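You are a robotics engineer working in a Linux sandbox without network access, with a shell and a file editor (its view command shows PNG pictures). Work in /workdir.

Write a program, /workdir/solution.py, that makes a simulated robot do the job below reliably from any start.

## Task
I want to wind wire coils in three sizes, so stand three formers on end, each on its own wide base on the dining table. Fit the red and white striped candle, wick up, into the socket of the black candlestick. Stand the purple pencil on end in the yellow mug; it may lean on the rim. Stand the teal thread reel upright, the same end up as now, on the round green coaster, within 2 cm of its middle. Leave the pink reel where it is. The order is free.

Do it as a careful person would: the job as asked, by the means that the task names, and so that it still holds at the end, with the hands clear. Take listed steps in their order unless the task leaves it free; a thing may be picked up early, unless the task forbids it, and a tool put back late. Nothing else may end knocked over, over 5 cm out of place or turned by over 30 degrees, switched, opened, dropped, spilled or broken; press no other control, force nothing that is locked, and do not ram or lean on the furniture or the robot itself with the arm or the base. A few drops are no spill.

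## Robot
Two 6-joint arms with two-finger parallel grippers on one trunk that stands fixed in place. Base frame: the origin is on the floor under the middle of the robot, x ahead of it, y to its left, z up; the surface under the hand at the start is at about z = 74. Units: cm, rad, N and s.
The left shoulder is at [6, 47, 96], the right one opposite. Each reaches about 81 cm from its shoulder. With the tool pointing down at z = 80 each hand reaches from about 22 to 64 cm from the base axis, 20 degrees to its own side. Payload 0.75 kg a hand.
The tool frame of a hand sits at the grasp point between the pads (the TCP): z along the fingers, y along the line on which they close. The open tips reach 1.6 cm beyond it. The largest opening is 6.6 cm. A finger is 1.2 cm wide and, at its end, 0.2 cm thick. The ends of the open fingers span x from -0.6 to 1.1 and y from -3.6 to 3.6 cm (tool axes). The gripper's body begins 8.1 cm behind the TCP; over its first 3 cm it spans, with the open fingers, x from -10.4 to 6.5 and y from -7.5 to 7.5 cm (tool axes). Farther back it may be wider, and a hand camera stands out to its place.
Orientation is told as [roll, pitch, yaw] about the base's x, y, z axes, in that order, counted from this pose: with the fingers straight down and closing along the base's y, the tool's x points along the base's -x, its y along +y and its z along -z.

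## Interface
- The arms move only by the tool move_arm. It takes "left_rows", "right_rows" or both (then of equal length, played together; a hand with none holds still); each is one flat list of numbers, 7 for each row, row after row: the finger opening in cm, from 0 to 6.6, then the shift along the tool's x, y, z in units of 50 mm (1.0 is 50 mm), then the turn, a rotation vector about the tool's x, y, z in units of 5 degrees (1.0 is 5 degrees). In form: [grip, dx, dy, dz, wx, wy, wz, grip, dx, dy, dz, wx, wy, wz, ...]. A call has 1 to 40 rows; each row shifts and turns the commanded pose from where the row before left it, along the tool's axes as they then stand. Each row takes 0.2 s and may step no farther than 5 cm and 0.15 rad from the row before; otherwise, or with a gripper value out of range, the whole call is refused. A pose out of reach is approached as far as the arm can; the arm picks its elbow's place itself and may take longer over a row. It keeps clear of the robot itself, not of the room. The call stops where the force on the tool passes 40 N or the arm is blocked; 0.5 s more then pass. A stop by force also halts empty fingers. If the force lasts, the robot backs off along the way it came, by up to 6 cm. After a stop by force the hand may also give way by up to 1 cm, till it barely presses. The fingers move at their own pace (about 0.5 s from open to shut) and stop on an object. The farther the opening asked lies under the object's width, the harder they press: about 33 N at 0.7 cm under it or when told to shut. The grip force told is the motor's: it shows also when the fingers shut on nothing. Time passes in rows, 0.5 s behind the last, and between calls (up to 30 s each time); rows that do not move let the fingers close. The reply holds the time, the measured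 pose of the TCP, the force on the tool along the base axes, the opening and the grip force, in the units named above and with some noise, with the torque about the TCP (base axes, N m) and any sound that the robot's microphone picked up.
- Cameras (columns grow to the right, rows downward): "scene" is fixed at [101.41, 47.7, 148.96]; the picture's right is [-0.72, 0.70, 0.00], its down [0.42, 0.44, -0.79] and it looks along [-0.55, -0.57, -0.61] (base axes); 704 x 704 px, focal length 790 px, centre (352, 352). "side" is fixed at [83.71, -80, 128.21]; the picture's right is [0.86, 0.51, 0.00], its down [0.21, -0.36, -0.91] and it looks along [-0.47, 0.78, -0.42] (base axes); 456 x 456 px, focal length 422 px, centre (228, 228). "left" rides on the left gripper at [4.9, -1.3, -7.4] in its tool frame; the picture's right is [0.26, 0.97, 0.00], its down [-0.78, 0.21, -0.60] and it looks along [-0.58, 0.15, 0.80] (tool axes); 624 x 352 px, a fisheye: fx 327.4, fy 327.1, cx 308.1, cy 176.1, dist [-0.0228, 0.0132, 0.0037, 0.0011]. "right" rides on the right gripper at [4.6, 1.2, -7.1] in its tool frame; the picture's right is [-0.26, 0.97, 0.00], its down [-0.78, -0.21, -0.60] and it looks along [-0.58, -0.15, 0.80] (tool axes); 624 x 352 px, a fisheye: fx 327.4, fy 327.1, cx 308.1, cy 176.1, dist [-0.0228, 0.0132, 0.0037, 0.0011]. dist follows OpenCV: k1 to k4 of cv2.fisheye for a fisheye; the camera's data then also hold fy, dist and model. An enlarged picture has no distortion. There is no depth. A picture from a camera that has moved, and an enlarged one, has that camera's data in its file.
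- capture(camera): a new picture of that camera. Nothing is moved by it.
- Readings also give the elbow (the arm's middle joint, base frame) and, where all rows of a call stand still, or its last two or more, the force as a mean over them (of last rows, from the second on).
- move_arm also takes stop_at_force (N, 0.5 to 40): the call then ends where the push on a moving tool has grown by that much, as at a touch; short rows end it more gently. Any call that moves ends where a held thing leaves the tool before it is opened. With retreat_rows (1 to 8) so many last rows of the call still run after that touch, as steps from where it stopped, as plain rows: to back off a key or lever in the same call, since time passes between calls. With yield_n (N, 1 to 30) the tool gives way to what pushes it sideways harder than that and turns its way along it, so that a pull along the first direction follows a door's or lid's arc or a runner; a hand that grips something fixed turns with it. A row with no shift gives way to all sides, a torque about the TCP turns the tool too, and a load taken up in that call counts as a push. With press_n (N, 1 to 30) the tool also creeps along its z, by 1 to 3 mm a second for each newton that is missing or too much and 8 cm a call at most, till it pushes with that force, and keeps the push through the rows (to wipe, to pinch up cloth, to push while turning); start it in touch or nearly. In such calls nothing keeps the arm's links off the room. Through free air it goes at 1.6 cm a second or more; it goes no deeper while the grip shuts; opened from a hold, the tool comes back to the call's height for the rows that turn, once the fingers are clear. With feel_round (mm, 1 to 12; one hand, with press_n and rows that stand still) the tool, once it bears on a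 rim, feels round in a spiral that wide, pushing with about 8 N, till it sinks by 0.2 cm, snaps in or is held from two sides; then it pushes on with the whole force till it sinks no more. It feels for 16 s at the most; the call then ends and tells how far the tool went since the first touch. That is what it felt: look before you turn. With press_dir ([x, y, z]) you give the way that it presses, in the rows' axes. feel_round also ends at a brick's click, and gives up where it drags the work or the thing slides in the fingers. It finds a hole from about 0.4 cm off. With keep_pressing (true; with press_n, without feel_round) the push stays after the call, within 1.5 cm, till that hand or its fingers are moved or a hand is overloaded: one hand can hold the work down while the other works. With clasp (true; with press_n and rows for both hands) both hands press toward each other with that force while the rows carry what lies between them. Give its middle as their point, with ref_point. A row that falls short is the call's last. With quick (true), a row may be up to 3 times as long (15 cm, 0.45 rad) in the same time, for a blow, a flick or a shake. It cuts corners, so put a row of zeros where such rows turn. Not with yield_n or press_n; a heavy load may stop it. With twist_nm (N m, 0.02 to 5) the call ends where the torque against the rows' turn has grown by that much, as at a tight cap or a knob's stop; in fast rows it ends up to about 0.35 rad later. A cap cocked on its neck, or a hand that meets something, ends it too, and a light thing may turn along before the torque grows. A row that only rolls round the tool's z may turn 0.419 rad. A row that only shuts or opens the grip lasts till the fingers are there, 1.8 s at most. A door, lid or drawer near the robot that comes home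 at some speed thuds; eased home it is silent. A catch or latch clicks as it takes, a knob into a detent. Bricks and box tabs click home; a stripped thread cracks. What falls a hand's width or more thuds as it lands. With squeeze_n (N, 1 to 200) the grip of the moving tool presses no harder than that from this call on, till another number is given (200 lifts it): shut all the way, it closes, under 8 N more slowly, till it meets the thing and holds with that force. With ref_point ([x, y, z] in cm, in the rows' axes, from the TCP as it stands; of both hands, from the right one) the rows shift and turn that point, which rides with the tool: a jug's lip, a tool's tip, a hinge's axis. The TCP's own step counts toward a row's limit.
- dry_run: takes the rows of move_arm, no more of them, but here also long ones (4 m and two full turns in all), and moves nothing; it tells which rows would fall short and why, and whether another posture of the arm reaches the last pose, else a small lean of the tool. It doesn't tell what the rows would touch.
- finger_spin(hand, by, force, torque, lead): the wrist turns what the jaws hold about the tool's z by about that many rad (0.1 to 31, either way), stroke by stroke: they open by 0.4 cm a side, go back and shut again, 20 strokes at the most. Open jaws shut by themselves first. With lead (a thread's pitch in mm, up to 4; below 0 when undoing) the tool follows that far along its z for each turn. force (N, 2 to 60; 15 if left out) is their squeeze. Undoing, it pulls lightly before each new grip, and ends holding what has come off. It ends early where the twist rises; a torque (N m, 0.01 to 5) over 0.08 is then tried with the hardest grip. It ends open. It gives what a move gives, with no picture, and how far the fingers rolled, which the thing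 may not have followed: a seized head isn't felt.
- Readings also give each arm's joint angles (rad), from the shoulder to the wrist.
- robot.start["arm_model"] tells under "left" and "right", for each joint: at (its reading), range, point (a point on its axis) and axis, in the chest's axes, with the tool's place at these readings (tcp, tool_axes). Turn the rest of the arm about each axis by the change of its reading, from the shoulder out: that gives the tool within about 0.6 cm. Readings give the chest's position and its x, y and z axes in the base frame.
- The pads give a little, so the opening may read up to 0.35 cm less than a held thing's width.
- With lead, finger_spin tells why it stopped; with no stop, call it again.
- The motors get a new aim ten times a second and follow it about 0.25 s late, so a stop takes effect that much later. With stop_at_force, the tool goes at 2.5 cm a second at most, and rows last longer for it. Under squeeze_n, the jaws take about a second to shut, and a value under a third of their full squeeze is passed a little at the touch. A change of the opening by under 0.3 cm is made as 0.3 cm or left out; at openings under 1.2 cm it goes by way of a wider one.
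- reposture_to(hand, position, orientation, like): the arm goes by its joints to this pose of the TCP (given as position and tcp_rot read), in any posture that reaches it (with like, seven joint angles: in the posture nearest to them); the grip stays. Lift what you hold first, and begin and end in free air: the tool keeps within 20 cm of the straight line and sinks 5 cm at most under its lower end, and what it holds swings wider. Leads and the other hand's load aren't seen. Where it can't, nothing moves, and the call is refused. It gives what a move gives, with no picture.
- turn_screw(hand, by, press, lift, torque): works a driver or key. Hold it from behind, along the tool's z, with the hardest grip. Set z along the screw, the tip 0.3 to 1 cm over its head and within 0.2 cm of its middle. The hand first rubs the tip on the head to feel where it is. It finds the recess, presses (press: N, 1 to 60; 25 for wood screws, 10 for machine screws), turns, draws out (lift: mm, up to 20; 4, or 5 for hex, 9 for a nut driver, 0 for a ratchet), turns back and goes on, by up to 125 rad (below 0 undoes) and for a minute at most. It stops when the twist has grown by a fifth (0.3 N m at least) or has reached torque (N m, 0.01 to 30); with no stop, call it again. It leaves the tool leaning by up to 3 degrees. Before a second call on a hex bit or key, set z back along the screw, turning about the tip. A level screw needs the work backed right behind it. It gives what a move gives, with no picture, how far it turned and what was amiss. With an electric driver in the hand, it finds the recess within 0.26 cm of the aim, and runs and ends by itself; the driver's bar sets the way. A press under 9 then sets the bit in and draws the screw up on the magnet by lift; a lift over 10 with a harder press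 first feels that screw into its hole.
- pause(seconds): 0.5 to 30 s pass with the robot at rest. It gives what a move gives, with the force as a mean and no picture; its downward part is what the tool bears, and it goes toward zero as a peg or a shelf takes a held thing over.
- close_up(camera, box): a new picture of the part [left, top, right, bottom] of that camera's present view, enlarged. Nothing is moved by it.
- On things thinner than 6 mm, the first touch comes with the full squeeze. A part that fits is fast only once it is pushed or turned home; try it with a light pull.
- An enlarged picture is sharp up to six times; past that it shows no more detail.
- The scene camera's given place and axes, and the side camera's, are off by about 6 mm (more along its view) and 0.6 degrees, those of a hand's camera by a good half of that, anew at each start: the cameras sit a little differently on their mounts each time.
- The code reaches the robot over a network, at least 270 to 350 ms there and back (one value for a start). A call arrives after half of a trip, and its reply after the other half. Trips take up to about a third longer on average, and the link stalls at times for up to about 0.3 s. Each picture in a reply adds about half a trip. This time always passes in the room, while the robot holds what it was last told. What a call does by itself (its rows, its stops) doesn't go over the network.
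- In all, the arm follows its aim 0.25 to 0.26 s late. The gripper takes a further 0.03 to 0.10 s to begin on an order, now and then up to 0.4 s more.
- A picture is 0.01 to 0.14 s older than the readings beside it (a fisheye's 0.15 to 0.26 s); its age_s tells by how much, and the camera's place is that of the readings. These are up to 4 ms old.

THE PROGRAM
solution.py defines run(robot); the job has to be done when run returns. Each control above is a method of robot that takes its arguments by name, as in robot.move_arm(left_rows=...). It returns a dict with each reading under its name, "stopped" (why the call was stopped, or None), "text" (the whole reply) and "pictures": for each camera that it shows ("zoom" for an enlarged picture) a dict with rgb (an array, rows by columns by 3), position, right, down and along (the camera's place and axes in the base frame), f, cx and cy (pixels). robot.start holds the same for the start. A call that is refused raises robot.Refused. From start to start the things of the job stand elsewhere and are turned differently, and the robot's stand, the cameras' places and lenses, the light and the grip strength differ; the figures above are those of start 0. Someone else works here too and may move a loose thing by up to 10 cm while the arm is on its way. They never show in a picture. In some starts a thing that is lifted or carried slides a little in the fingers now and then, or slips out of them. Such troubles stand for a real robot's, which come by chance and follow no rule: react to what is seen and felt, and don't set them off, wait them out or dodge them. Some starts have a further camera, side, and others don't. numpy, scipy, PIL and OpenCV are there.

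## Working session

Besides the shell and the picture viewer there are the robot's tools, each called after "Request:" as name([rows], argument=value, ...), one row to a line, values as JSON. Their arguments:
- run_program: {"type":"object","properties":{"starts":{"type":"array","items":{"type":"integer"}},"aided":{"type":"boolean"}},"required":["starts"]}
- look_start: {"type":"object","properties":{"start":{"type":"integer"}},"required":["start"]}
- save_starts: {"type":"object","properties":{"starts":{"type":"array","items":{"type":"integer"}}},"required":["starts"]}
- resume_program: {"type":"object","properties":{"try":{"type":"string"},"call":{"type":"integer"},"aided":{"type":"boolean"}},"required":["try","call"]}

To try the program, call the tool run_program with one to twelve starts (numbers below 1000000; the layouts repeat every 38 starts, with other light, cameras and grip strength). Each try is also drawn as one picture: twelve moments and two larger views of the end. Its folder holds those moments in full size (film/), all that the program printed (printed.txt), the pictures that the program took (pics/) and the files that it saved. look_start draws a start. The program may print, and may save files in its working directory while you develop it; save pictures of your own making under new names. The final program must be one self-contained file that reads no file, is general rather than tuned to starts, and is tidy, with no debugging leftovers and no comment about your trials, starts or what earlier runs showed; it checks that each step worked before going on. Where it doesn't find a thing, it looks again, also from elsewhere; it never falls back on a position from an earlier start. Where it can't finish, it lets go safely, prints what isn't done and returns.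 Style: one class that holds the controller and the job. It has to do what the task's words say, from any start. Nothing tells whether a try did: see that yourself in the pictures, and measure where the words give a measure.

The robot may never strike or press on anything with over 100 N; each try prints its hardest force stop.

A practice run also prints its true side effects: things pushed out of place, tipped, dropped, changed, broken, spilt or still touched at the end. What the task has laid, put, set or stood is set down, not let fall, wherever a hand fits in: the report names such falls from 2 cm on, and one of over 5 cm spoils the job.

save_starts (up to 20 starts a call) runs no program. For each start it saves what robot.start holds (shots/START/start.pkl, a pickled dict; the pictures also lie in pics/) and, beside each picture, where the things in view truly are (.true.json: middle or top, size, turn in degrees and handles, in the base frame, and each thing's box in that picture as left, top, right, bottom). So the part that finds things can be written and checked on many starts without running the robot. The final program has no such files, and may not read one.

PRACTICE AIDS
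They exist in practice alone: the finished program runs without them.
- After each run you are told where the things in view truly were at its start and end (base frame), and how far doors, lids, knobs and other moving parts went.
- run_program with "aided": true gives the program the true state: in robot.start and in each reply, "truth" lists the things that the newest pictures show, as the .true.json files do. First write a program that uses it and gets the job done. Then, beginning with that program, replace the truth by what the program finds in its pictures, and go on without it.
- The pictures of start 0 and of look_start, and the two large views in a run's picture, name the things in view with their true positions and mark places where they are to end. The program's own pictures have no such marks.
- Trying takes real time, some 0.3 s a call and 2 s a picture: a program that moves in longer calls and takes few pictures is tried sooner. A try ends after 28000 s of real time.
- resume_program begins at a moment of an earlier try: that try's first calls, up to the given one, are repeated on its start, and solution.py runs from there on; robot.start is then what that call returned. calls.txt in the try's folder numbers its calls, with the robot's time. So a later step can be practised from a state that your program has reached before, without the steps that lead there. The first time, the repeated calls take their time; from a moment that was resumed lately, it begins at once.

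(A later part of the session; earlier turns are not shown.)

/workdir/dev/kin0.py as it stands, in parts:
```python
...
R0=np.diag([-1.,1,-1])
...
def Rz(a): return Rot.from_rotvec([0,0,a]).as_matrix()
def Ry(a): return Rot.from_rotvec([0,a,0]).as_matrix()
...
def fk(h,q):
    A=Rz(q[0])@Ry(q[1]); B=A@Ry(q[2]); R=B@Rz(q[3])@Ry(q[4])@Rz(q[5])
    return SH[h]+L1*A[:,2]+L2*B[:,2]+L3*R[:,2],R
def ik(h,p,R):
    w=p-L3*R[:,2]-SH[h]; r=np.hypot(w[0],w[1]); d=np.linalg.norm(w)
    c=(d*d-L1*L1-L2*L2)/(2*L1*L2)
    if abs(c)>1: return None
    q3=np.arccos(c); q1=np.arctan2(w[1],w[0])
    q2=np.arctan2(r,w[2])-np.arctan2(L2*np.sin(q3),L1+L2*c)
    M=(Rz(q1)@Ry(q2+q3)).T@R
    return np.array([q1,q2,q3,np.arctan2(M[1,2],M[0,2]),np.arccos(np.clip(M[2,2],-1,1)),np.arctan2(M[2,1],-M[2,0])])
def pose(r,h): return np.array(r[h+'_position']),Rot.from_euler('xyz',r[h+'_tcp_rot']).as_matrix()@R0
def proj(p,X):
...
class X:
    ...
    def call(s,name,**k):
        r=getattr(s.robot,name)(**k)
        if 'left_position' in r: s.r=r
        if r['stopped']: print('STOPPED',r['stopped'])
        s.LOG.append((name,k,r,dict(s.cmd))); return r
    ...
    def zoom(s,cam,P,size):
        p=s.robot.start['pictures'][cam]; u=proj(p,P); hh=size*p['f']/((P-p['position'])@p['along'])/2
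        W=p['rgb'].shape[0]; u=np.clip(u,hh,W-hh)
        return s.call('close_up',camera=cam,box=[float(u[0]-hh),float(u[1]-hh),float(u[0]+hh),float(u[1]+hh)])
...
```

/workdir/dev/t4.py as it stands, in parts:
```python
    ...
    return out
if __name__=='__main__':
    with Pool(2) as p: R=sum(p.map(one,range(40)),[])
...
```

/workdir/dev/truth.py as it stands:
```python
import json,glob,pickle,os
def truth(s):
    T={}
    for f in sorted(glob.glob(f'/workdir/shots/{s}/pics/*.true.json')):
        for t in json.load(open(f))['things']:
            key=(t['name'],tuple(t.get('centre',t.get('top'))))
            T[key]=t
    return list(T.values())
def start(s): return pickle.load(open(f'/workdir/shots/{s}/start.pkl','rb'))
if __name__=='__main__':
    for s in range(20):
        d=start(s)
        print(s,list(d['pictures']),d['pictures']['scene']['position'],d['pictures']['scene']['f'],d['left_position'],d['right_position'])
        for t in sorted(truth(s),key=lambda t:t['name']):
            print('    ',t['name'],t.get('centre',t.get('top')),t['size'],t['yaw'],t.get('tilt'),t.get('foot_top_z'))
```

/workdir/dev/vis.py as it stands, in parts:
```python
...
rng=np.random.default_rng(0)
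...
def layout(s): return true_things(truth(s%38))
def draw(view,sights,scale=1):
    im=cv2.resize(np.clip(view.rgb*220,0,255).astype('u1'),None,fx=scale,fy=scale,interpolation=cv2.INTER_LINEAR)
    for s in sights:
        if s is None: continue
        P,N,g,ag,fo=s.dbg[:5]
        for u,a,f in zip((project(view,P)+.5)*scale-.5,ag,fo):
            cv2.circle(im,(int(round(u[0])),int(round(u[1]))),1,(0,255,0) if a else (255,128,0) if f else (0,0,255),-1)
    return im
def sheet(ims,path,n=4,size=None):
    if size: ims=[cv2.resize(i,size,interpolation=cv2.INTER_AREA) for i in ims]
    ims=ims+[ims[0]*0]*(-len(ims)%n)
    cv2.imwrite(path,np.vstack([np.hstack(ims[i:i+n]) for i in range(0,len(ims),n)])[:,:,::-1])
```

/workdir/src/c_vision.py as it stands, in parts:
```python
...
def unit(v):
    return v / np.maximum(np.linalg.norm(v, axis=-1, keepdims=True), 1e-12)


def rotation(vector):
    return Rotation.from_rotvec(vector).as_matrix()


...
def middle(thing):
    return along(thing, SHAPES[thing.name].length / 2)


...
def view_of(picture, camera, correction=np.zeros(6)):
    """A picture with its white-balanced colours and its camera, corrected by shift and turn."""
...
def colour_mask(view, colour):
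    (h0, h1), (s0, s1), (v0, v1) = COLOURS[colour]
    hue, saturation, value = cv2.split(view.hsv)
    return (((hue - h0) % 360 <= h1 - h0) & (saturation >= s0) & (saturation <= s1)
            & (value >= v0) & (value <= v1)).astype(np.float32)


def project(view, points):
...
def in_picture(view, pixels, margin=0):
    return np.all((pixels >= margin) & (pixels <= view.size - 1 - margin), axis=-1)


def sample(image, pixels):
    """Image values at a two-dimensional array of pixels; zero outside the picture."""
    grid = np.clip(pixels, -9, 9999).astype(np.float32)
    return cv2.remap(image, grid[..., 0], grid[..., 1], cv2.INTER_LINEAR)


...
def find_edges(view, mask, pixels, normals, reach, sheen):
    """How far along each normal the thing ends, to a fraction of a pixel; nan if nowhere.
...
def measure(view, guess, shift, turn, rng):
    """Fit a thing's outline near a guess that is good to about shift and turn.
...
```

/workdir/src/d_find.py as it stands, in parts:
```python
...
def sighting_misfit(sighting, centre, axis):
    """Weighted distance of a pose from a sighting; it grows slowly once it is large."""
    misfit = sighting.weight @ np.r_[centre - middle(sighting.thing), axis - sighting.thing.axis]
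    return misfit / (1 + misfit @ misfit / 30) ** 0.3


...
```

```bash
cd /workdir; export OMP_NUM_THREADS=1; cat > dev/h1.py <<'EOF'
from vis import *
import kin0
from multiprocessing import Pool
def campose(pic,h,T):
    corr=np.zeros(6)
    for sh,tu in ((4,0.1),(1,0.03),(0.4,0.02)):
        v=view_of(pic,h,corr); S=[]
        for nm,t in T.items():
            if not in_picture(v,project(v,middle(t))): continue
            m=measure(v,t,sh,tu,rng)
            if m and m.support>0.45: S.append(m)
        if len(S)<2: return None
        eye=v.position
        def mis(x):
            back=rotation(-x[3:])
            return np.concatenate([sighting_misfit(m,eye+back@(middle(T[m.thing.name])-eye-x[:3]),back@T[m.thing.name].axis) for m in S]+[(x+corr)/np.repeat([1.5,.1],3)])
        f=least_squares(mis,np.zeros(6),method='lm')
        corr=np.r_[corr[:3]+f.x[:3],Rotation.from_matrix(rotation(f.x[3:])@rotation(corr[3:])).as_rotvec()]
    sd=np.sqrt(np.diag(np.linalg.inv(f.jac.T@f.jac)))
    return corr,len(S),np.linalg.norm(f.fun),sd,draw(v,S)
def one(s):
    L=pickle.load(open(f'/workdir/runs/004_start{s}/log.pkl','rb')); T=layout(s); r=L[0][2]; out=[]; ims=[]
    for e in L:
        if 'left_position' in e[2]: r=e[2]
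        for h in ('left','right'):
            if h in e[2].get('pictures',{}):
                pic=e[2]['pictures'][h]; c=campose(pic,h,T)
                if c is None: continue
                q=np.delete(r[h+'_joint angles'],2); q[1]+=.1974; q[2]-=.1974
                p,R=kin0.pose(r,h)
                out.append(dict(s=s,h=h,q=q,p=p,R=R,eye=pic['position'],corr=c[0],n=c[1],mis=c[2],sd=c[3],qc=kin0.ik(h,*e[3][h]) if e[3] else q)); ims.append(c[4])
    sheet(ims[2:14],f'/workdir/out/h{s}.png',3)
    return out
if __name__=='__main__':
    with Pool(2) as p: O=sum(p.map(one,[0,8]),[])
    pickle.dump(O,open('/workdir/out/hand.pkl','wb'))
    for o in sorted(O,key=lambda o:(o['s'],o['h'])):
        c=o['corr']; tcp=c[:3]+np.cross(c[3:],o['p']-o['eye'])
        print(o['s'],o['h'][0],o['q'],o['n'],f"{o['mis']:.0f}",'tcp',tcp,'rot base',np.degrees(c[3:]).round(1),'tool',np.degrees(o['R'].T@c[3:]).round(1),'sd',o['sd'][:3].max().round(2))
EOF
python dev/h1.py
```

```text
0 l [1.05 0.53 0.73 0.   1.9  1.05] 4 3 tcp [ 0.16 -0.21 -0.42] rot base [-3.2  0.9 -4.3] tool [3.2 0.8 4.3] sd 0.1
0 l [0.59 0.28 1.44 0.32 0.64 2.36] 4 5 tcp [-0.17  0.1  -0.15] rot base [-0.6 -3.2 -1. ] tool [1.4 2.2 2.2] sd 0.06
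0 l [ 0.98  0.06  1.73 -0.08  0.59  1.94] 3 3 tcp [ 0.08  0.03 -0.02] rot base [-1.3 -1.7 -2.1] tool [1.8 1.5 1.9] sd 0.08
0 l [0.89 0.16 1.46 0.16 0.69 1.85] 5 4 tcp [ 0.08  0.1  -0.14] rot base [-1.5 -2.6 -1.6] tool [2.2 1.4 2.2] sd 0.08
0 l [0.29 0.52 0.99 0.82 1.27 1.3 ] 5 3 tcp [ 0.21  0.29 -0.11] rot base [-2.1 -4.3 -0.4] tool [3.4 1.  3.3] sd 0.07
0 l [0.4  0.21 1.54 0.88 0.82 1.24] 6 5 tcp [ 0.42  0.46 -0.18] rot base [-0.8 -3.9  0.4] tool [3.2 0.3 2.4] sd 0.06
0 l [0.59 0.25 1.33 0.58 1.   1.19] 3 3 tcp [0.35 0.16 0.07] rot base [-2.1 -3.3 -0.9] tool [3.1 0.3 2.5] sd 0.09
0 l [ 0.65  0.77  0.41  0.16  1.93 -0.13] 5 4 tcp [ 0.41 -0.71 -0.36] rot base [-3.4 -0.9 -4. ] tool [ 1.8 -2.6  4.3] sd 0.05
0 l [ 0.36  0.05  1.65  0.68  1.18 -0.16] 4 3 tcp [ 0.92 -0.26  0.25] rot base [-2.2 -3.7 -0.8] tool [ 1.4 -3.   2.8] sd 0.07
0 l [ 0.39  0.16  1.65  0.73  1.1  -0.24] 4 3 tcp [ 1.02 -0.23  0.16] rot base [-2.1 -3.6 -0.5] tool [ 1.2 -3.   2.7] sd 0.05
0 l [ 0.45  0.51  0.83  0.28  1.73 -0.41] 5 3 tcp [ 0.48 -0.79 -0.08] rot base [-3.2 -2.1 -3.3] tool [ 1. -3.  4.] sd 0.06
0 l [ 0.83  0.35  1.29 -0.23  1.18 -0.62] 5 5 tcp [ 0.15 -1.07 -0.09] rot base [-1.5 -0.1 -3.7] tool [ 0.4 -2.7  2.9] sd 0.05
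0 l [ 0.39  0.43  1.02  0.18  1.35 -1.57] 5 4 tcp [ 0.1  -0.97  0.27] rot base [-1.6 -2.4 -3.1] tool [-2.3 -1.7  3.2] sd 0.06
0 l [ 0.42  0.15  1.69  0.36  0.54 -2.43] 6 4 tcp [-0.05 -0.43  0.47] rot base [ 0.1 -3.1 -0.9] tool [-1.9  1.5  2. ] sd 0.05
0 l [ 0.48 -0.02  1.72  0.14  0.63 -2.68] 7 4 tcp [-0.39 -0.6   0.18] rot base [-0.  -2.8 -1.5] tool [-1.4  1.9  2.2] sd 0.05
0 r [0.87 0.33 1.   0.   1.81 0.87] 5 3 tcp [-1.29  0.7   1.16] rot base [ 3.5  1.6 -4.1] tool [-3.5  1.6  4. ] sd 0.15
0 r [ 0.17  0.85  0.48  0.51  1.45 -2.44] 4 3 tcp [ 0.32 -1.42  1.42] rot base [ 5.1  0.9 -4.4] tool [ 4.4 -0.2  5.2] sd 0.13
0 r [ 0.77  0.86  0.54 -0.32  1.26 -2.33] 5 5 tcp [-0.11 -0.35  1.29] rot base [ 6.   1.3 -2.9] tool [ 3.4 -0.9  5.8] sd 0.08
0 r [ 0.62  0.36  1.21 -0.1   0.93 -2.19] 5 4 tcp [-0.11 -0.95  1.33] rot base [ 6.5  1.3 -3.7] tool [ 3.3 -0.7  6.7] sd 0.1
0 r [ 1.02  0.16  1.57 -0.87  0.94 -1.26] 5 4 tcp [-0.92 -0.9   0.54] rot base [ 6.3  2.6 -2.1] tool [ 0.8 -2.8  6.5] sd 0.11
0 r [ 1.    0.61  0.88 -0.42  1.51 -0.78] 3 3 tcp [-0.99 -0.61  0.65] rot base [ 5.1  1.3 -3.3] tool [-1.1 -3.5  5. ] sd 0.1
0 r [0.25 0.2  1.8  1.14 1.24 0.05] 6 5 tcp [-0.11 -1.01  1.69] rot base [ 2.5  2.9 -5.8] tool [-3.8 -2.5  5.2] sd 0.11
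0 r [0.6  0.11 1.73 0.78 0.94 0.41] 6 5 tcp [-0.67 -0.52  1.69] rot base [ 3.5  3.  -5.8] tool [-3.6 -1.4  6.3] sd 0.09
0 r [0.51 0.27 1.47 0.82 0.99 0.41] 4 4 tcp [-0.5  -0.59  1.98] rot base [ 3.6  3.3 -5.4] tool [-3.4 -1.2  6.3] sd 0.1
0 r [0.64 0.36 1.26 0.41 1.22 0.47] 4 3 tcp [-0.98 -0.1   1.7 ] rot base [ 3.8  2.5 -5.2] tool [-3.7 -0.7  5.8] sd 0.11
0 r [0.64 0.49 0.86 0.36 1.59 0.49] 4 3 tcp [-1.04 -0.04  1.72] rot base [ 3.5  2.2 -4.4] tool [-3.8 -0.4  4.7] sd 0.11
0 r [0.29 0.64 0.84 0.96 1.57 0.94] 6 4 tcp [-0.15 -0.73  2.35] rot base [ 3.1  3.1 -4.2] tool [-4.1  1.3  4.3] sd 0.11
0 r [0.72 0.07 1.69 0.83 0.57 1.26] 6 5 tcp [-0.32 -0.76  2.03] rot base [ 4.4  4.1 -4.8] tool [-2.9  0.8  7.1] sd 0.11
0 r [ 0.56 -0.01  1.81  0.91  0.65  1.34] 6 4 tcp [-0.09 -0.81  2.12] rot base [ 4.6  3.6 -5. ] tool [-2.9  1.4  7. ] sd 0.11
0 r [0.26 0.41 1.23 0.95 1.06 1.84] 4 4 tcp [ 0.43 -1.06  2.39] rot base [ 4.6  2.9 -4.6] tool [-1.6  3.5  6. ] sd 0.11
8 l [1.05 0.56 0.68 0.   1.92 1.05] 5 4 tcp [-1.01 -0.21 -0.11] rot base [-4.5  2.1  3.8] tool [ 4.5  2.2 -3.8] sd 0.11
8 l [0.59 0.28 1.45 0.32 0.63 2.36] 6 7 tcp [-0.29 -0.05  0.76] rot base [-6.7  2.2  5.5] tool [ 1.2  3.4 -8.2] sd 0.06
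8 l [ 0.98  0.06  1.73 -0.09  0.6   1.95] 4 5 tcp [-0.85 -0.14  0.2 ] rot base [-6.2  3.7  4.8] tool [ 2.1  2.3 -8.1] sd 0.1
8 l [ 0.66  0.76  0.42  0.15  1.93 -0.14] 4 5 tcp [-0.28 -0.38  0.07] rot base [-4.8  1.1  4.2] tool [ 3.7 -3.5 -4. ] sd 0.07
8 l [ 0.01  0.34  1.42  0.77  1.76 -0.26] 7 6 tcp [0.4  0.05 0.4 ] rot base [-3.1  0.3  6.5] tool [ 3.9 -4.9 -3.5] sd 0.06
8 l [ 0.45  0.52  0.82  0.28  1.74 -0.41] 4 5 tcp [-0.02 -0.39  0.47] rot base [-5.   0.6  4.9] tool [ 2.7 -4.6 -4.6] sd 0.07
8 l [ 0.1   0.06  1.72  0.61  1.45 -0.45] 5 5 tcp [ 0.61 -0.05  0.54] rot base [-4.2  0.1  6.7] tool [ 2.9 -5.3 -5.1] sd 0.08
8 l [ 0.7   0.41  0.93 -0.07  1.84 -0.59] 7 6 tcp [-0.31 -0.73 -0.19] rot base [-5.2  0.4  4.2] tool [ 2.2 -4.7 -4.2] sd 0.07
8 l [ 0.01  0.5   1.19  0.69  1.72 -0.76] 6 6 tcp [0.62 0.05 0.52] rot base [-3.6  0.2  6.3] tool [ 1.1 -6.  -4. ] sd 0.06
8 l [ 0.04  0.11  1.69  0.67  1.4  -0.91] 6 5 tcp [0.81 0.01 0.79] rot base [-4.1  0.1  6.9] tool [ 0.1 -6.  -5.5] sd 0.07
8 l [ 0.9   0.15  1.41 -0.51  1.3  -1.38] 6 5 tcp [-0.7  -0.95 -0.37] rot base [-6.7  1.6  3.3] tool [-1.3 -4.1 -6.3] sd 0.07
8 l [ 1.01  0.19  1.55 -0.86  0.98 -1.39] 4 4 tcp [-0.87 -0.65 -0.43] rot base [-6.9  3.   2.8] tool [-0.9 -3.3 -7.2] sd 0.08
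8 l [ 0.41 -0.02  1.7  -0.04  1.01 -1.53] 6 5 tcp [ 0.02 -0.71  0.65] rot base [-6.7 -0.3  5.2] tool [-2.6 -3.2 -7.5] sd 0.06
8 l [ 1.14  0.29  1.4  -0.8   1.02 -1.89] 4 6 tcp [-1.16 -0.92 -0.73] rot base [-6.2  3.6  3. ] tool [-2.1 -2.3 -7.1] sd 0.15
8 l [ 0.48 -0.02  1.72  0.14  0.64 -2.69] 7 6 tcp [-0.29 -0.43  1.13] rot base [-7.2  1.1  5. ] tool [-2.7  2.  -8.2] sd 0.05
8 r [1.04 0.36 0.96 0.   1.83 1.04] 5 2 tcp [-0.62  0.66  0.29] rot base [2.  0.9 0.5] tool [-2.   0.9 -0.6] sd 0.26
8 r [ 0.71  0.35  1.31  0.02  0.79 -2.38] 5 5 tcp [-0.25 -0.42  0.67] rot base [ 1.6  0.1 -0.5] tool [1.1 0.2 1.2] sd 0.09
8 r [ 0.61  0.35  1.22 -0.08  0.92 -2.2 ] 6 5 tcp [-0.44 -0.28  0.62] rot base [ 1.7 -0.  -0.2] tool [ 1.4 -0.2  1. ] sd 0.11
8 r [ 0.42  0.36  1.21  0.27  1.28 -1.5 ] 4 4 tcp [-0.31 -0.24  0.81] rot base [ 2.2 -0.2 -0.4] tool [ 1.1 -1.9  0.6] sd 0.11
8 r [ 0.88  0.02  1.79 -0.54  0.63 -1.22] 5 5 tcp [-0.8  -0.36  0.23] rot base [ 1.3  0.9 -0.2] tool [ 0.2 -0.9  1.3] sd 0.1
8 r [ 0.99  0.61  0.89 -0.42  1.5  -0.78] 3 4 tcp [-0.77  0.16  0.2 ] rot base [1.3 1.4 0.5] tool [-1.  -1.7 -0. ] sd 0.09
8 r [ 0.69  0.2   1.48  0.33  1.15 -0.09] 7 5 tcp [-0.35  0.07  0.83] rot base [ 2.4  0.3 -0.7] tool [-1.8 -1.6  0.9] sd 0.07
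8 r [0.25 0.2  1.79 1.14 1.24 0.04] 7 6 tcp [ 0.52 -0.51  1.08] rot base [ 1.8 -0.6 -2.6] tool [-2.6 -1.8  0.6] sd 0.06
8 r [0.6  0.11 1.73 0.79 0.94 0.4 ] 5 6 tcp [ 0.25 -0.19  1.07] rot base [ 2.  -0.  -1.9] tool [-2.2 -1.   1.3] sd 0.08
8 r [0.29 0.64 0.85 0.97 1.57 0.93] 7 5 tcp [ 0.43 -0.31  1.34] rot base [ 2.6 -0.5 -1.5] tool [-3.   0.6 -0. ] sd 0.06
8 r [0.73 0.07 1.7  0.83 0.56 1.26] 5 5 tcp [ 0.33 -0.66  0.89] rot base [ 1.8  0.1 -1.9] tool [-2.1  0.1  1.6] sd 0.09
8 r [ 0.56 -0.01  1.81  0.92  0.65  1.33] 7 5 tcp [ 0.32 -0.71  0.91] rot base [ 1.8 -0.2 -2.1] tool [-2.3  0.5  1.6] sd 0.08
8 r [0.9  0.73 0.61 0.33 1.29 1.37] 5 7 tcp [-0.07 -0.02  0.86] rot base [ 2.4  0.5 -0.1] tool [-1.9  1.4  0.5] sd 0.1
8 r [1.04 0.18 1.43 0.08 0.84 1.77] 7 5 tcp [-0.27 -0.02  0.68] rot base [ 2.   0.6 -0.3] tool [-1.2  1.3  1.1] sd 0.11
8 r [ 0.97  0.48  1.11 -0.28  0.68  2.85] 4 5 tcp [-0.2  -0.35  0.52] rot base [ 1.6  0.5 -0. ] tool [0.3 1.1 1.3] sd 0.08
```

View /workdir/out/h0.png

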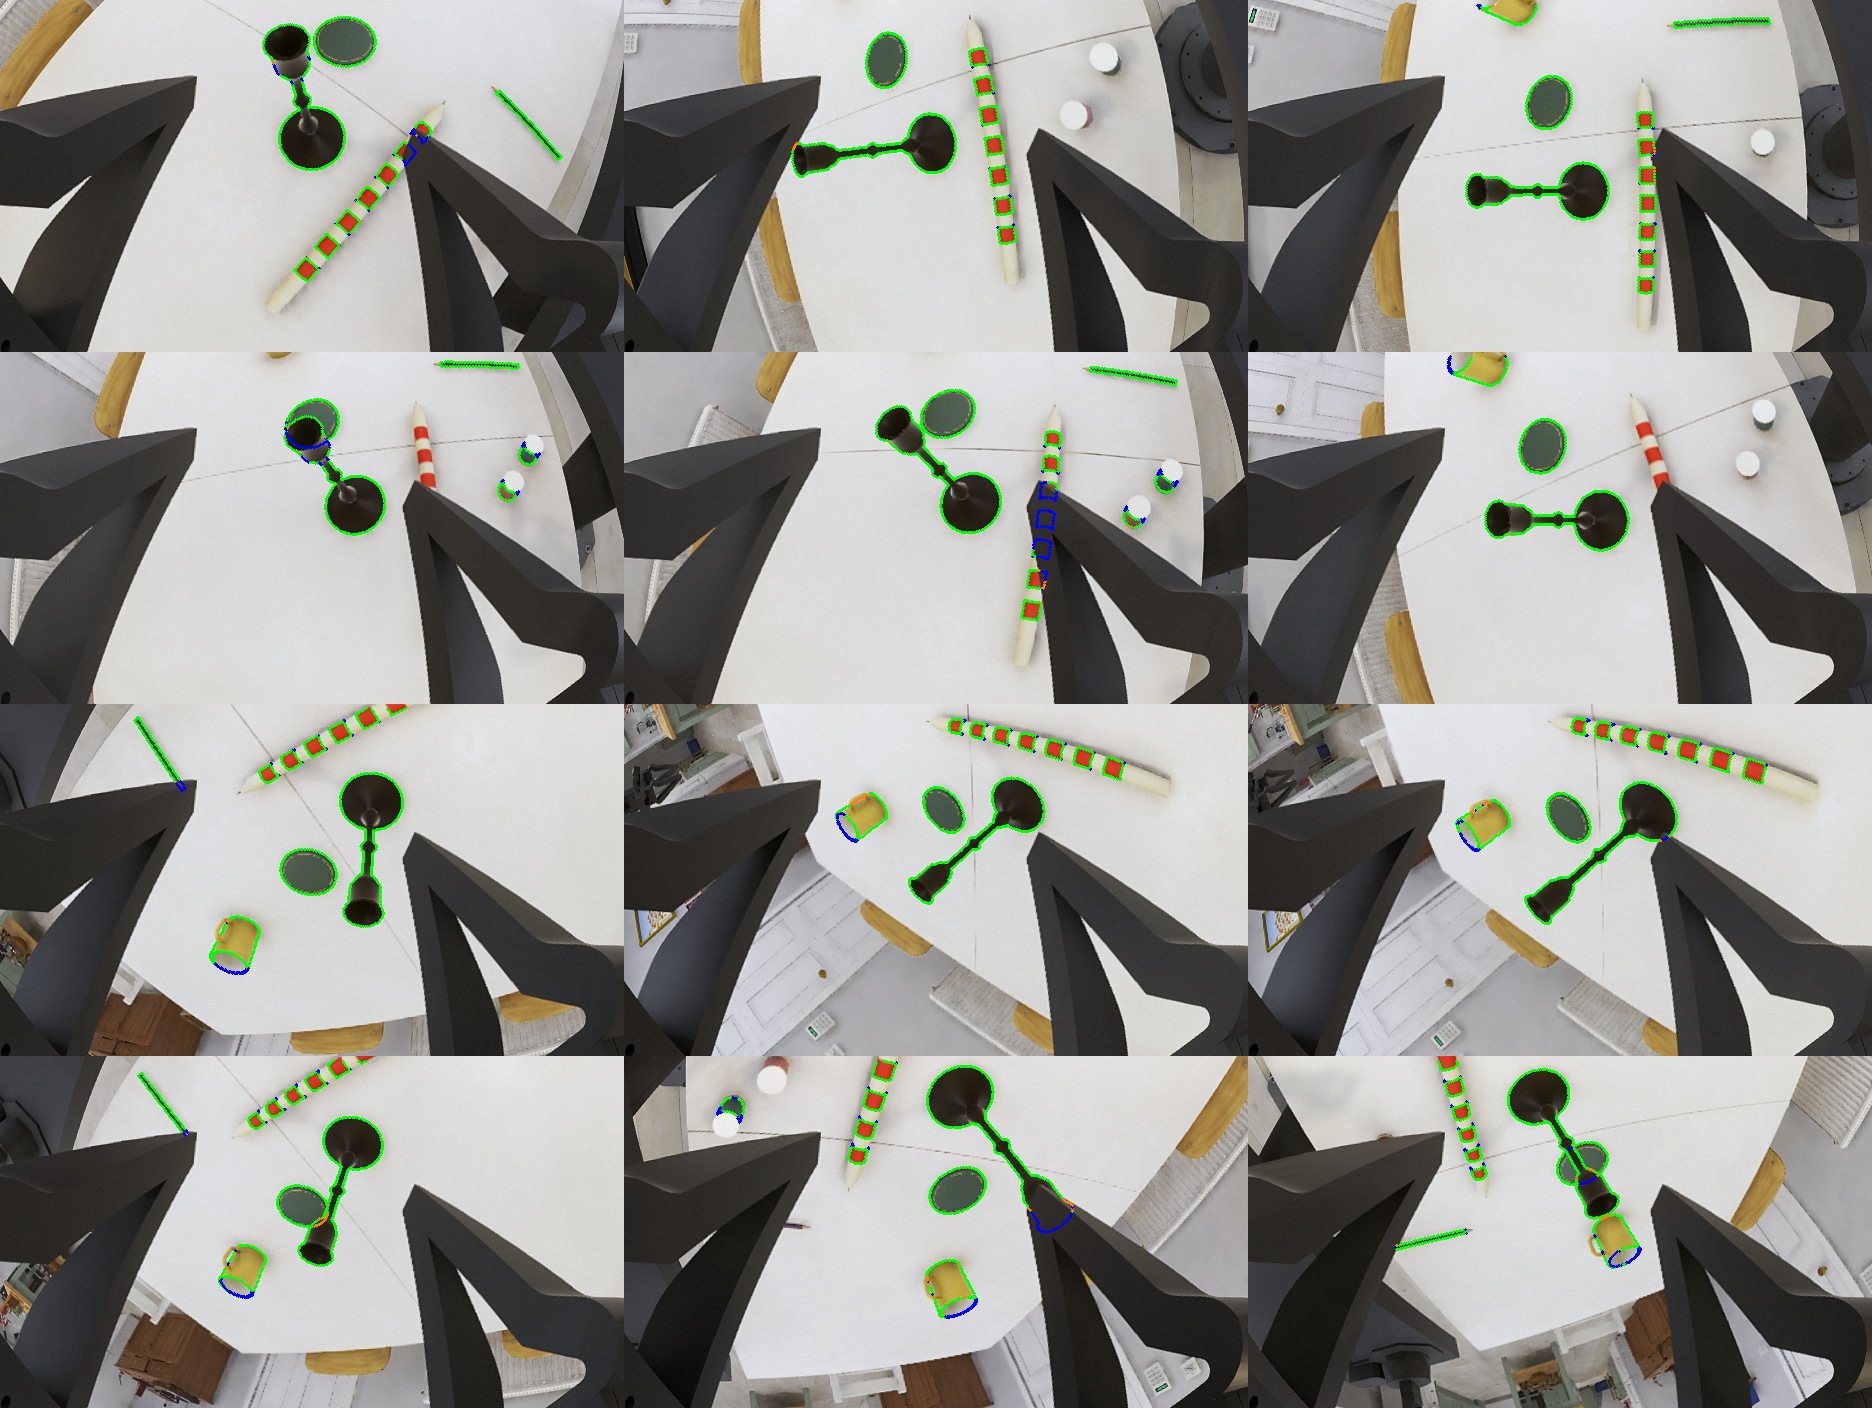

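```bash
cd /workdir; export OMP_NUM_THREADS=1; cat > dev/h2.py <<'EOF'
from vis import *
import kin0
O=pickle.load(open('/workdir/out/hand.pkl','rb'))
def grav(h,q):
    # torque-like features: potential gradient for point masses
    def V(q,m):
        A=kin0.Rz(q[0])@kin0.Ry(q[1]); B=A@kin0.Ry(q[2]); R=B@kin0.Rz(q[3])@kin0.Ry(q[4])@kin0.Rz(q[5])
        return np.array([A[2,2],B[2,2],R[2,2],R[2,0]])
    return np.array([(V(q+1e-5*e,0)-V(q,0))/1e-5 for e in np.eye(6)])
for key in sorted({(o['s'],o['h']) for o in O}):
    D=[o for o in O if (o['s'],o['h'])==key]; h=key[1]
    for o in D: o['g']=grav(h,o['q'])
    for ng in (0,1):
      def res(x,raw=False):
        out=[]
        for o in D:
            g=o['g']; dq=x[:6].copy()
            if ng: dq+= -x[12:18]*(g@[1.0,0.7,0.15,-0.02])
            p,R=kin0.fk(h,o['q']+dq); p0,R0=kin0.fk(h,o['q'])
            dR=R@R0.T; eye=o['p']+(p-p0)+dR@(o['eye']-o['p'])+R@x[6:9]
            Rt=dR@rotation(R0@x[9:12])
            e=np.r_[eye-o['eye']-o['corr'][:3],Rotation.from_matrix(Rt@rotation(o['corr'][3:]).T).as_rotvec()]
            out.append(e)
        out=np.array(out)
        if raw: return out
        return np.r_[(out/np.repeat([.08,.002],3)).ravel(),x[:6]/.1,x[6:12]/np.repeat([.3,.006],3),x[12:]/.1]
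      f=least_squares(res,np.zeros(18)); e=res(f.x,True)
      print(key,'off',np.degrees(f.x[:6]),'mount',f.x[6:9],np.degrees(f.x[9:12]),'g',np.degrees(f.x[12:]),'rms',e[:,:3].std(0),np.degrees(e[:,3:].std(0)))
EOF
python dev/h2.py
```

```text
(0, 'left') off [-0.37 -1.12 -0.88 -3.09  0.63 -0.91] mount [-0.17 -0.01  1.15] [0.18 0.4  2.31] g [0. 0. 0. 0. 0. 0.] rms [0.57 0.49 0.33] [1.06 1.93 0.67]
(0, 'left') off [-0.33 -3.07 13.02 -2.67 -0.66 -0.45] mount [-0.27  0.01  1.21] [0.14 0.33 2.14] g [  0.     1.47 -17.8   11.44  21.65 -67.56] rms [0.5  0.47 0.57] [0.99 1.48 0.68]
(0, 'right') off [-0.94 -1.52  1.65  3.56 -2.16  3.7 ] mount [ 0.85  0.28 -0.9 ] [0.21 0.07 0.01] g [0. 0. 0. 0. 0. 0.] rms [0.1  0.17 0.18] [0.12 0.12 0.1 ]
(0, 'right') off [-0.94 -2.15  2.74  3.6  -2.25  3.72] mount [ 0.84  0.28 -0.91] [0.26 0.1  0.01] g [  0.     0.52  -1.32   0.35   0.24 -11.95] rms [0.1  0.18 0.1 ] [0.12 0.11 0.09]
(8, 'left') off [ 0.91  2.18 -0.92 -1.74  3.42  1.51] mount [ 0.21  0.28 -1.26] [ 1.87  0.04 -5.62] g [0. 0. 0. 0. 0. 0.] rms [0.31 0.49 0.73] [1.27 1.78 0.5 ]
(8, 'left') off [ 0.79  1.54 -3.15 -1.17  3.64  0.87] mount [ 0.13  0.4  -0.97] [ 1.25  0.35 -5.51] g [-0.    0.49  1.98 26.96 11.32 76.23] rms [0.28 0.53 0.7 ] [0.77 1.23 0.74]
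(8, 'right') off [-0.43 -0.55  0.87  1.96 -1.47 -0.46] mount [ 0.13  0.24 -0.64] [-0.34  0.02 -0.03] g [0. 0. 0. 0. 0. 0.] rms [0.1  0.07 0.16] [0.16 0.08 0.09]
(8, 'right') off [-0.41 -0.84  0.87  1.88 -1.57 -0.43] mount [ 0.13  0.23 -0.64] [-0.31  0.03 -0.03] g [ 0.    0.26  0.03 -2.64  1.53 -1.1 ] rms [0.11 0.09 0.13] [0.11 0.1  0.08]
```

```bash
cd /workdir; export OMP_NUM_THREADS=1; cat > dev/h2.py <<'EOF'
from vis import *
import kin0
O=pickle.load(open('/workdir/out/hand.pkl','rb'))
def grav(h,q):
    def V(q,m):
        A=kin0.Rz(q[0])@kin0.Ry(q[1]); B=A@kin0.Ry(q[2]); R=B@kin0.Rz(q[3])@kin0.Ry(q[4])@kin0.Rz(q[5])
        return np.array([A[2,2],B[2,2],R[2,2],R[2,0]])
    return np.array([(V(q+1e-5*e,0)-V(q,0))/1e-5 for e in np.eye(6)])
for key in sorted({(o['s'],o['h']) for o in O}):
    D=[o for o in O if (o['s'],o['h'])==key]; h=key[1]
    for o in D:
        o['q']=kin0.ik(h,o['p'],o['R']); o['g']=grav(h,o['q'])
    for ng,nb,nl in ((0,0,0),(0,1,0),(1,1,0),(1,1,1)):
      def res(x,raw=False):
        out=[]
        for o in D:
            g=o['g']; dq=x[:6].copy()
            if ng: dq+= -x[12:18]*(g@[1.0,0.7,0.15,-0.02])
            if nl: dq+= x[21:27]*np.tanh((o['qc']-o['q'])/.002)
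            p,R=kin0.fk(h,o['q']+dq); p0,R0=kin0.fk(h,o['q'])
            dR=R@R0.T; eye=o['p']+(p-p0)+dR@(o['eye']-o['p'])+R@x[6:9]+nb*x[18:21]
            Rt=dR@rotation(R0@x[9:12])
            e=np.r_[eye-o['eye']-o['corr'][:3],Rotation.from_matrix(Rt@rotation(o['corr'][3:]).T).as_rotvec()]
            out.append(e)
        out=np.array(out)
        if raw: return out
        return np.r_[(out/np.repeat([.08,.002],3)).ravel(),x[:6]/.1,x[6:12]/np.repeat([.3,.006],3),x[12:18]/.03,x[18:21]/2,x[21:]/.01]
      f=least_squares(res,np.zeros(27)); e=res(f.x,True)
      print(key,'off',np.degrees(f.x[:6]),'mount',f.x[6:9],np.degrees(f.x[9:12]),'base',f.x[18:21],'rms',e[:,:3].std(0),np.degrees(e[:,3:].std(0)))
      if ng: print('        g',np.degrees(f.x[12:18]),'lash',np.degrees(f.x[21:]))
EOF
python dev/h2.py
```

```text
(0, 'left') off [ 0.37 -1.19  1.49 -2.11 -2.56  4.14] mount [-0.47  0.37  0.42] [ 0.21  0.03 -0.01] base [0. 0. 0.] rms [0.08 0.13 0.15] [0.07 0.13 0.08]
(0, 'left') off [ 0.78 -0.01  0.05 -2.24 -2.22  4.44] mount [-0.58  0.41  0.52] [ 0.13  0.06 -0.01] base [-0.78  0.13  0.11] rms [0.04 0.03 0.06] [0.04 0.07 0.06]
(0, 'left') off [ 0.78 -0.04  0.25 -2.26 -2.24  4.44] mount [-0.58  0.41  0.52] [ 0.14  0.06 -0.01] base [-0.77  0.13  0.1 ] rms [0.04 0.03 0.06] [0.04 0.06 0.05]
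        g [-0.    0.01 -0.24  0.52  0.57  1.26] lash [0. 0. 0. 0. 0. 0.]
(0, 'left') off [ 0.83  0.06  0.22 -2.32 -2.25  4.43] mount [-0.58  0.41  0.52] [ 0.13  0.05 -0.01] base [-0.79  0.15  0.11] rms [0.04 0.03 0.05] [0.04 0.06 0.05]
        g [ 0.   -0.04 -0.25  0.34  0.52  1.23] lash [ 0.07  0.01  0.03  0.07  0.02 -0.01]
(0, 'right') off [-0.94 -1.52  1.65  3.56 -2.16  3.69] mount [ 0.85  0.28 -0.9 ] [0.22 0.08 0.01] base [0. 0. 0.] rms [0.1  0.17 0.18] [0.12 0.12 0.1 ]
(0, 'right') off [-1.06 -0.28  0.13  3.58 -1.95  3.69] mount [ 0.89  0.23 -0.92] [0.26 0.03 0.01] base [-0.62 -0.29 -0.03] rms [0.09 0.06 0.08] [0.09 0.11 0.08]
(0, 'right') off [-1.08 -0.66  0.82  3.59 -1.95  3.67] mount [ 0.89  0.23 -0.95] [0.29 0.03 0.01] base [-0.56 -0.22 -0.07] rms [0.09 0.06 0.07] [0.09 0.09 0.08]
        g [-0.    0.2  -0.68 -0.14 -0.22 -1.25] lash [0. 0. 0. 0. 0. 0.]
(0, 'right') off [-1.09 -0.56  0.75  3.61 -1.93  3.68] mount [ 0.88  0.23 -0.94] [0.29 0.01 0.01] base [-0.57 -0.23 -0.06] rms [0.08 0.06 0.08] [0.08 0.08 0.09]
        g [-0.    0.13 -0.63 -0.32 -0.26 -1.1 ] lash [ 0.02  0.03  0.01  0.03  0.01 -0.03]
(8, 'left') off [ 0.8  -1.67  1.88 -4.12 -3.12 -4.12] mount [0.09 0.56 0.04] [ 0.34 -0.14 -0.08] base [0. 0. 0.] rms [0.2  0.26 0.23] [0.19 0.25 0.26]
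(8, 'left') off [ 1.52  0.34 -0.72 -4.3  -2.48 -3.61] mount [-0.14  0.49  0.29] [ 0.14 -0.09 -0.07] base [-1.4   0.27  0.06] rms [0.07 0.08 0.07] [0.11 0.09 0.13]
(8, 'left') off [ 1.46  0.16 -1.41 -4.26 -2.48 -3.69] mount [-0.11  0.5   0.26] [ 0.12 -0.08 -0.07] base [-1.36  0.27  0.02] rms [0.07 0.07 0.07] [0.07 0.07 0.13]
        g [-0.    0.17  0.97 -1.58 -0.08 -0.69] lash [0. 0. 0. 0. 0. 0.]
(8, 'left') off [ 1.39  0.15 -1.46 -4.48 -2.48 -3.79] mount [-0.11  0.51  0.25] [ 0.12 -0.1  -0.07] base [-1.33  0.28  0.02] rms [0.06 0.07 0.07] [0.08 0.06 0.12]
        g [-0.    0.14  1.1  -1.89 -0.43 -0.62] lash [-0.03  0.01 -0.02  0.24  0.05 -0.09]
(8, 'right') off [-0.43 -0.55  0.87  1.96 -1.47 -0.45] mount [ 0.13  0.24 -0.64] [-0.34  0.02 -0.03] base [0. 0. 0.] rms [0.1  0.07 0.16] [0.16 0.08 0.09]
(8, 'right') off [-0.76  0.22  0.13  2.09 -1.45 -0.76] mount [ 0.02  0.2  -0.37] [-0.23  0.07 -0.03] base [-0.59 -0.18  0.36] rms [0.07 0.06 0.12] [0.12 0.1  0.06]
(8, 'right') off [-0.74  0.29 -0.15  2.02 -1.45 -0.73] mount [ 0.03  0.2  -0.4 ] [-0.22  0.06 -0.03] base [-0.59 -0.2   0.32] rms [0.07 0.07 0.12] [0.09 0.07 0.05]
        g [-0.   -0.03  0.29 -2.22  0.32  0.42] lash [0. 0. 0. 0. 0. 0.]
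(8, 'right') off [-0.73  0.33 -0.28  1.87 -1.43 -0.81] mount [ 0.01  0.2  -0.37] [-0.22  0.08 -0.02] base [-0.61 -0.19  0.35] rms [0.07 0.07 0.11] [0.07 0.06 0.04]
        g [-0.   -0.07  0.48 -1.62  0.21  0.5 ] lash [-0.06  0.02  0.03 -0.2   0.02  0.05]
```

```bash
cd /workdir; export OMP_NUM_THREADS=1; cat > dev/f1.py <<'EOF'
from vis import *
import kin0
ims=[]
for s in (0,1,2,3):
  d=start(s)
  for h in ('left','right'):
    pic=d['pictures'][h]; v=view_of(pic,h); p,R=kin0.pose(d,h)
    print(s,h,R.T@(v.position-p),(v.axes@R).round(3).tolist(),v.f,v.centre,d[h+'_width'])
    im=cv2.resize((255*(pic['rgb']/255)**.6).astype('u1'),None,fx=2,fy=2)
    for x in(-.6,.6):
      for y in (-3.3,3.3):
        u=(project(v,p+R@[x,y,1.6])+.5)*2-.5; cv2.circle(im,tuple(np.round(u).astype(int).tolist()),2,(255,0,0),-1)
    ims.append(im[80:400,260:980])
sheet(ims,'/workdir/out/a.png',2)
EOF
python dev/f1.py
```

```text
0 left [ 4.95 -1.41 -7.41] [[0.256, 0.967, 0.002], [-0.775, 0.206, -0.597], [-0.577, 0.151, 0.802]] [327.4 327.1] [307.6 175.6] 6.61
0 right [ 4.58  1.2  -7.07] [[-0.256, 0.967, 0.001], [-0.776, -0.205, -0.597], [-0.577, -0.154, 0.802]] [327.4 327.1] [307.6 175.6] 6.61
1 left [ 4.9  -1.41 -7.42] [[0.255, 0.967, -0.001], [-0.777, 0.204, -0.595], [-0.575, 0.152, 0.804]] [327.4 327.1] [307.6 175.6] 6.59
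1 right [ 4.83  1.24 -7.39] [[-0.257, 0.967, 0.001], [-0.777, -0.206, -0.595], [-0.575, -0.153, 0.804]] [327.4 327.1] [307.6 175.6] 6.59
2 left [ 4.93 -1.41 -7.4 ] [[0.257, 0.966, -0.001], [-0.776, 0.206, -0.596], [-0.576, 0.154, 0.803]] [327.4 327.1] [307.6 175.6] 6.6
2 right [ 4.83  1.24 -7.38] [[-0.255, 0.967, 0.0], [-0.777, -0.205, -0.596], [-0.576, -0.152, 0.803]] [327.4 327.1] [307.6 175.6] 6.6
3 left [ 4.92 -1.38 -7.39] [[0.256, 0.967, 0.001], [-0.775, 0.205, -0.597], [-0.578, 0.152, 0.802]] [327.4 327.1] [307.6 175.6] 6.59
3 right [ 4.82  1.24 -7.36] [[-0.256, 0.967, 0.0], [-0.776, -0.206, -0.597], [-0.577, -0.153, 0.803]] [327.4 327.1] [307.6 175.6] 6.59
```

View /workdir/out/a.png

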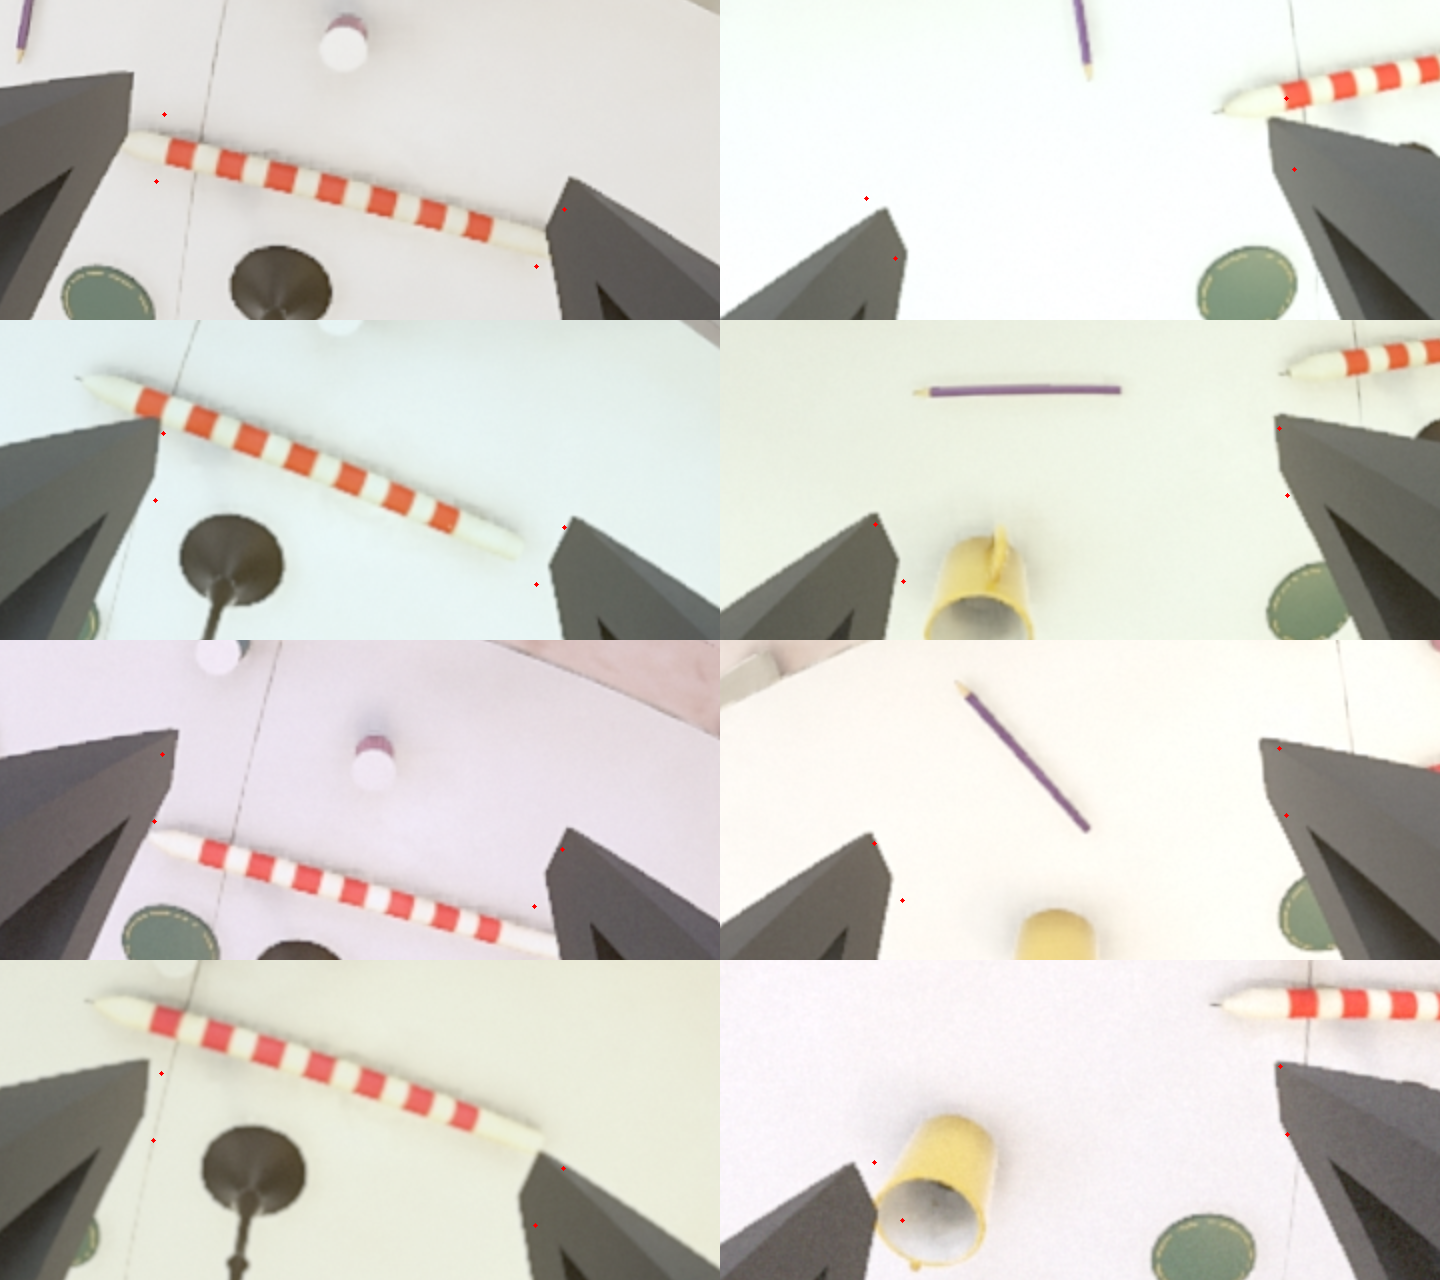

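```bash
cd /workdir; export OMP_NUM_THREADS=1; cat > dev/f2.py <<'EOF'
from vis import *
import kin0
COLOURS['dark']=((0,360),(0,1),(0,0.33))
def pts(E):
    share=np.linspace(0.1,0.9,12)[:,None]
    P=[];Tn=[]
    for sg in (1,-1):
        for a,b in E*[1,sg,1]:
            P.append(a+share*(b-a)); Tn.append(np.tile(sg*(b-a),(12,1)))
    return np.vstack(P),np.vstack(Tn)
E=np.array([[[-1.2,3.3,-1],[-.5,3.3,1.6]],[[-.5,3.3,1.6],[.55,3.3,1.6]],[[.55,3.4,1.6],[1.3,4.3,-1]]])
def toolview(d,h):
    v=view_of(d['pictures'][h],h); p,R=kin0.pose(d,h)
    v.position=R.T@(v.position-p); v.axes=v.axes@R; return v
def fit(v,E):
    P,Tn=pts(E); N=unit(np.cross(Tn,P-v.position))
    if N[18,1]>0: N=-N
    mask=colour_mask(v,'dark')
    best=np.zeros(3)
    for size in (.4,.15,.05):
        sh=np.vstack([best,best+size*rng.normal(size=(1500,3))])
        sc=sum((sample(mask,project(v,P-sh[:,None]-k*N))-sample(mask,project(v,P-sh[:,None]+k*N))).sum(1) for k in (.04,.15))
        best=sh[sc.argmax()]
    u=project(v,P-best); n=unit(project(v,P-best+.01*N)-u)
    g=find_edges(v,mask,u,n,8,3)
    return best,u+g[:,None]*n
V=[toolview(start(s),h) for s in range(40) for h in('left','right')]
for it in range(2):
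    F=[fit(v,E) for v in V]
    def mk(x): return np.array([[[x[0],3.3,-1],[x[1],3.3,x[2]]],[[x[1],3.3,x[2]],[x[3],3.3,x[2]]],[[x[4],x[7],x[2]],[x[5],x[6],-1]]])
    def res(x):
        P,Tn=pts(mk(x)); out=[(x[:8]-x0)/.3]
        for v,f,sh in zip(V,F,x[8:].reshape(-1,6)):
            Q=(P-[0,0,1])@rotation(sh[3:]).T+[0,0,1]-sh[:3]
            u=project(v,Q); t=unit(project(v,Q+.01*Tn)-u); e=f[1]-u
            out+= [np.nan_to_num(e[:,0]*t[:,1]-e[:,1]*t[:,0])/.6,sh/np.repeat([.3,.005],3)]
        return np.concatenate(out)
    x0=np.array([-1.2,-.5,1.6,.55,.55,1.3,4.3,3.4])
    import scipy.sparse as sp
    S=sp.bmat([[np.eye(8),None],[np.ones((78*80,8)),sp.block_diag([np.ones((78,6))]*80)]])
    r=least_squares(res,np.r_[x0,np.ravel([np.r_[f[0],0,0,0] for f in F])],jac_sparsity=S,loss='soft_l1',x_scale='jac',max_nfev=40)
    E=mk(r.x); sh=r.x[8:].reshape(-1,2,6)
    print(r.x[:8].round(3),'med px',np.median(np.abs(r.fun))*.6,'\nmean',sh.mean(0)[:,:3],'\nsd',sh.std(0)[:,:3],np.degrees(sh.std(0)[:,3:]),'found',np.sort([np.isfinite(f[1][:,0]).sum() for f in F])[:8])
    print('true pos mean',np.array([v.position for v in V]).reshape(-1,2,3).mean(0)+sh.mean(0)[:,:3])
EOF
time python dev/f2.py
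```

```text
[-0.72 -0.22  1.94  0.02  0.86  1.6   3.91  3.1 ] med px 0.15960861204816482 
mean [[-0.1   0.21  0.3 ]
 [-0.    0.05  0.22]] 
sd [[0.27 0.21 0.33]
 [0.3  0.2  0.33]] [[0.45 0.24 0.36]
 [0.49 0.84 0.61]] found [28 29 34 47 51 52 53 56]
true pos mean [[ 4.83 -1.2  -7.1 ]
 [ 4.8   1.29 -7.14]]
[-0.8  -0.29  1.86 -1.27  0.66  1.36  4.49  3.6 ] med px 0.30054823116327156 
mean [[-0.12  0.19  0.22]
 [-0.08  0.04  0.25]] 
sd [[0.31 0.2  0.32]
 [0.31 0.19 0.36]] [[0.3  0.49 0.19]
 [0.47 0.64 0.2 ]] found [36 43 44 45 51 54 55 57]
true pos mean [[ 4.81 -1.22 -7.19]
 [ 4.73  1.28 -7.12]]
real	0m32.484s
user	0m26.945s
sys	0m5.206s
```

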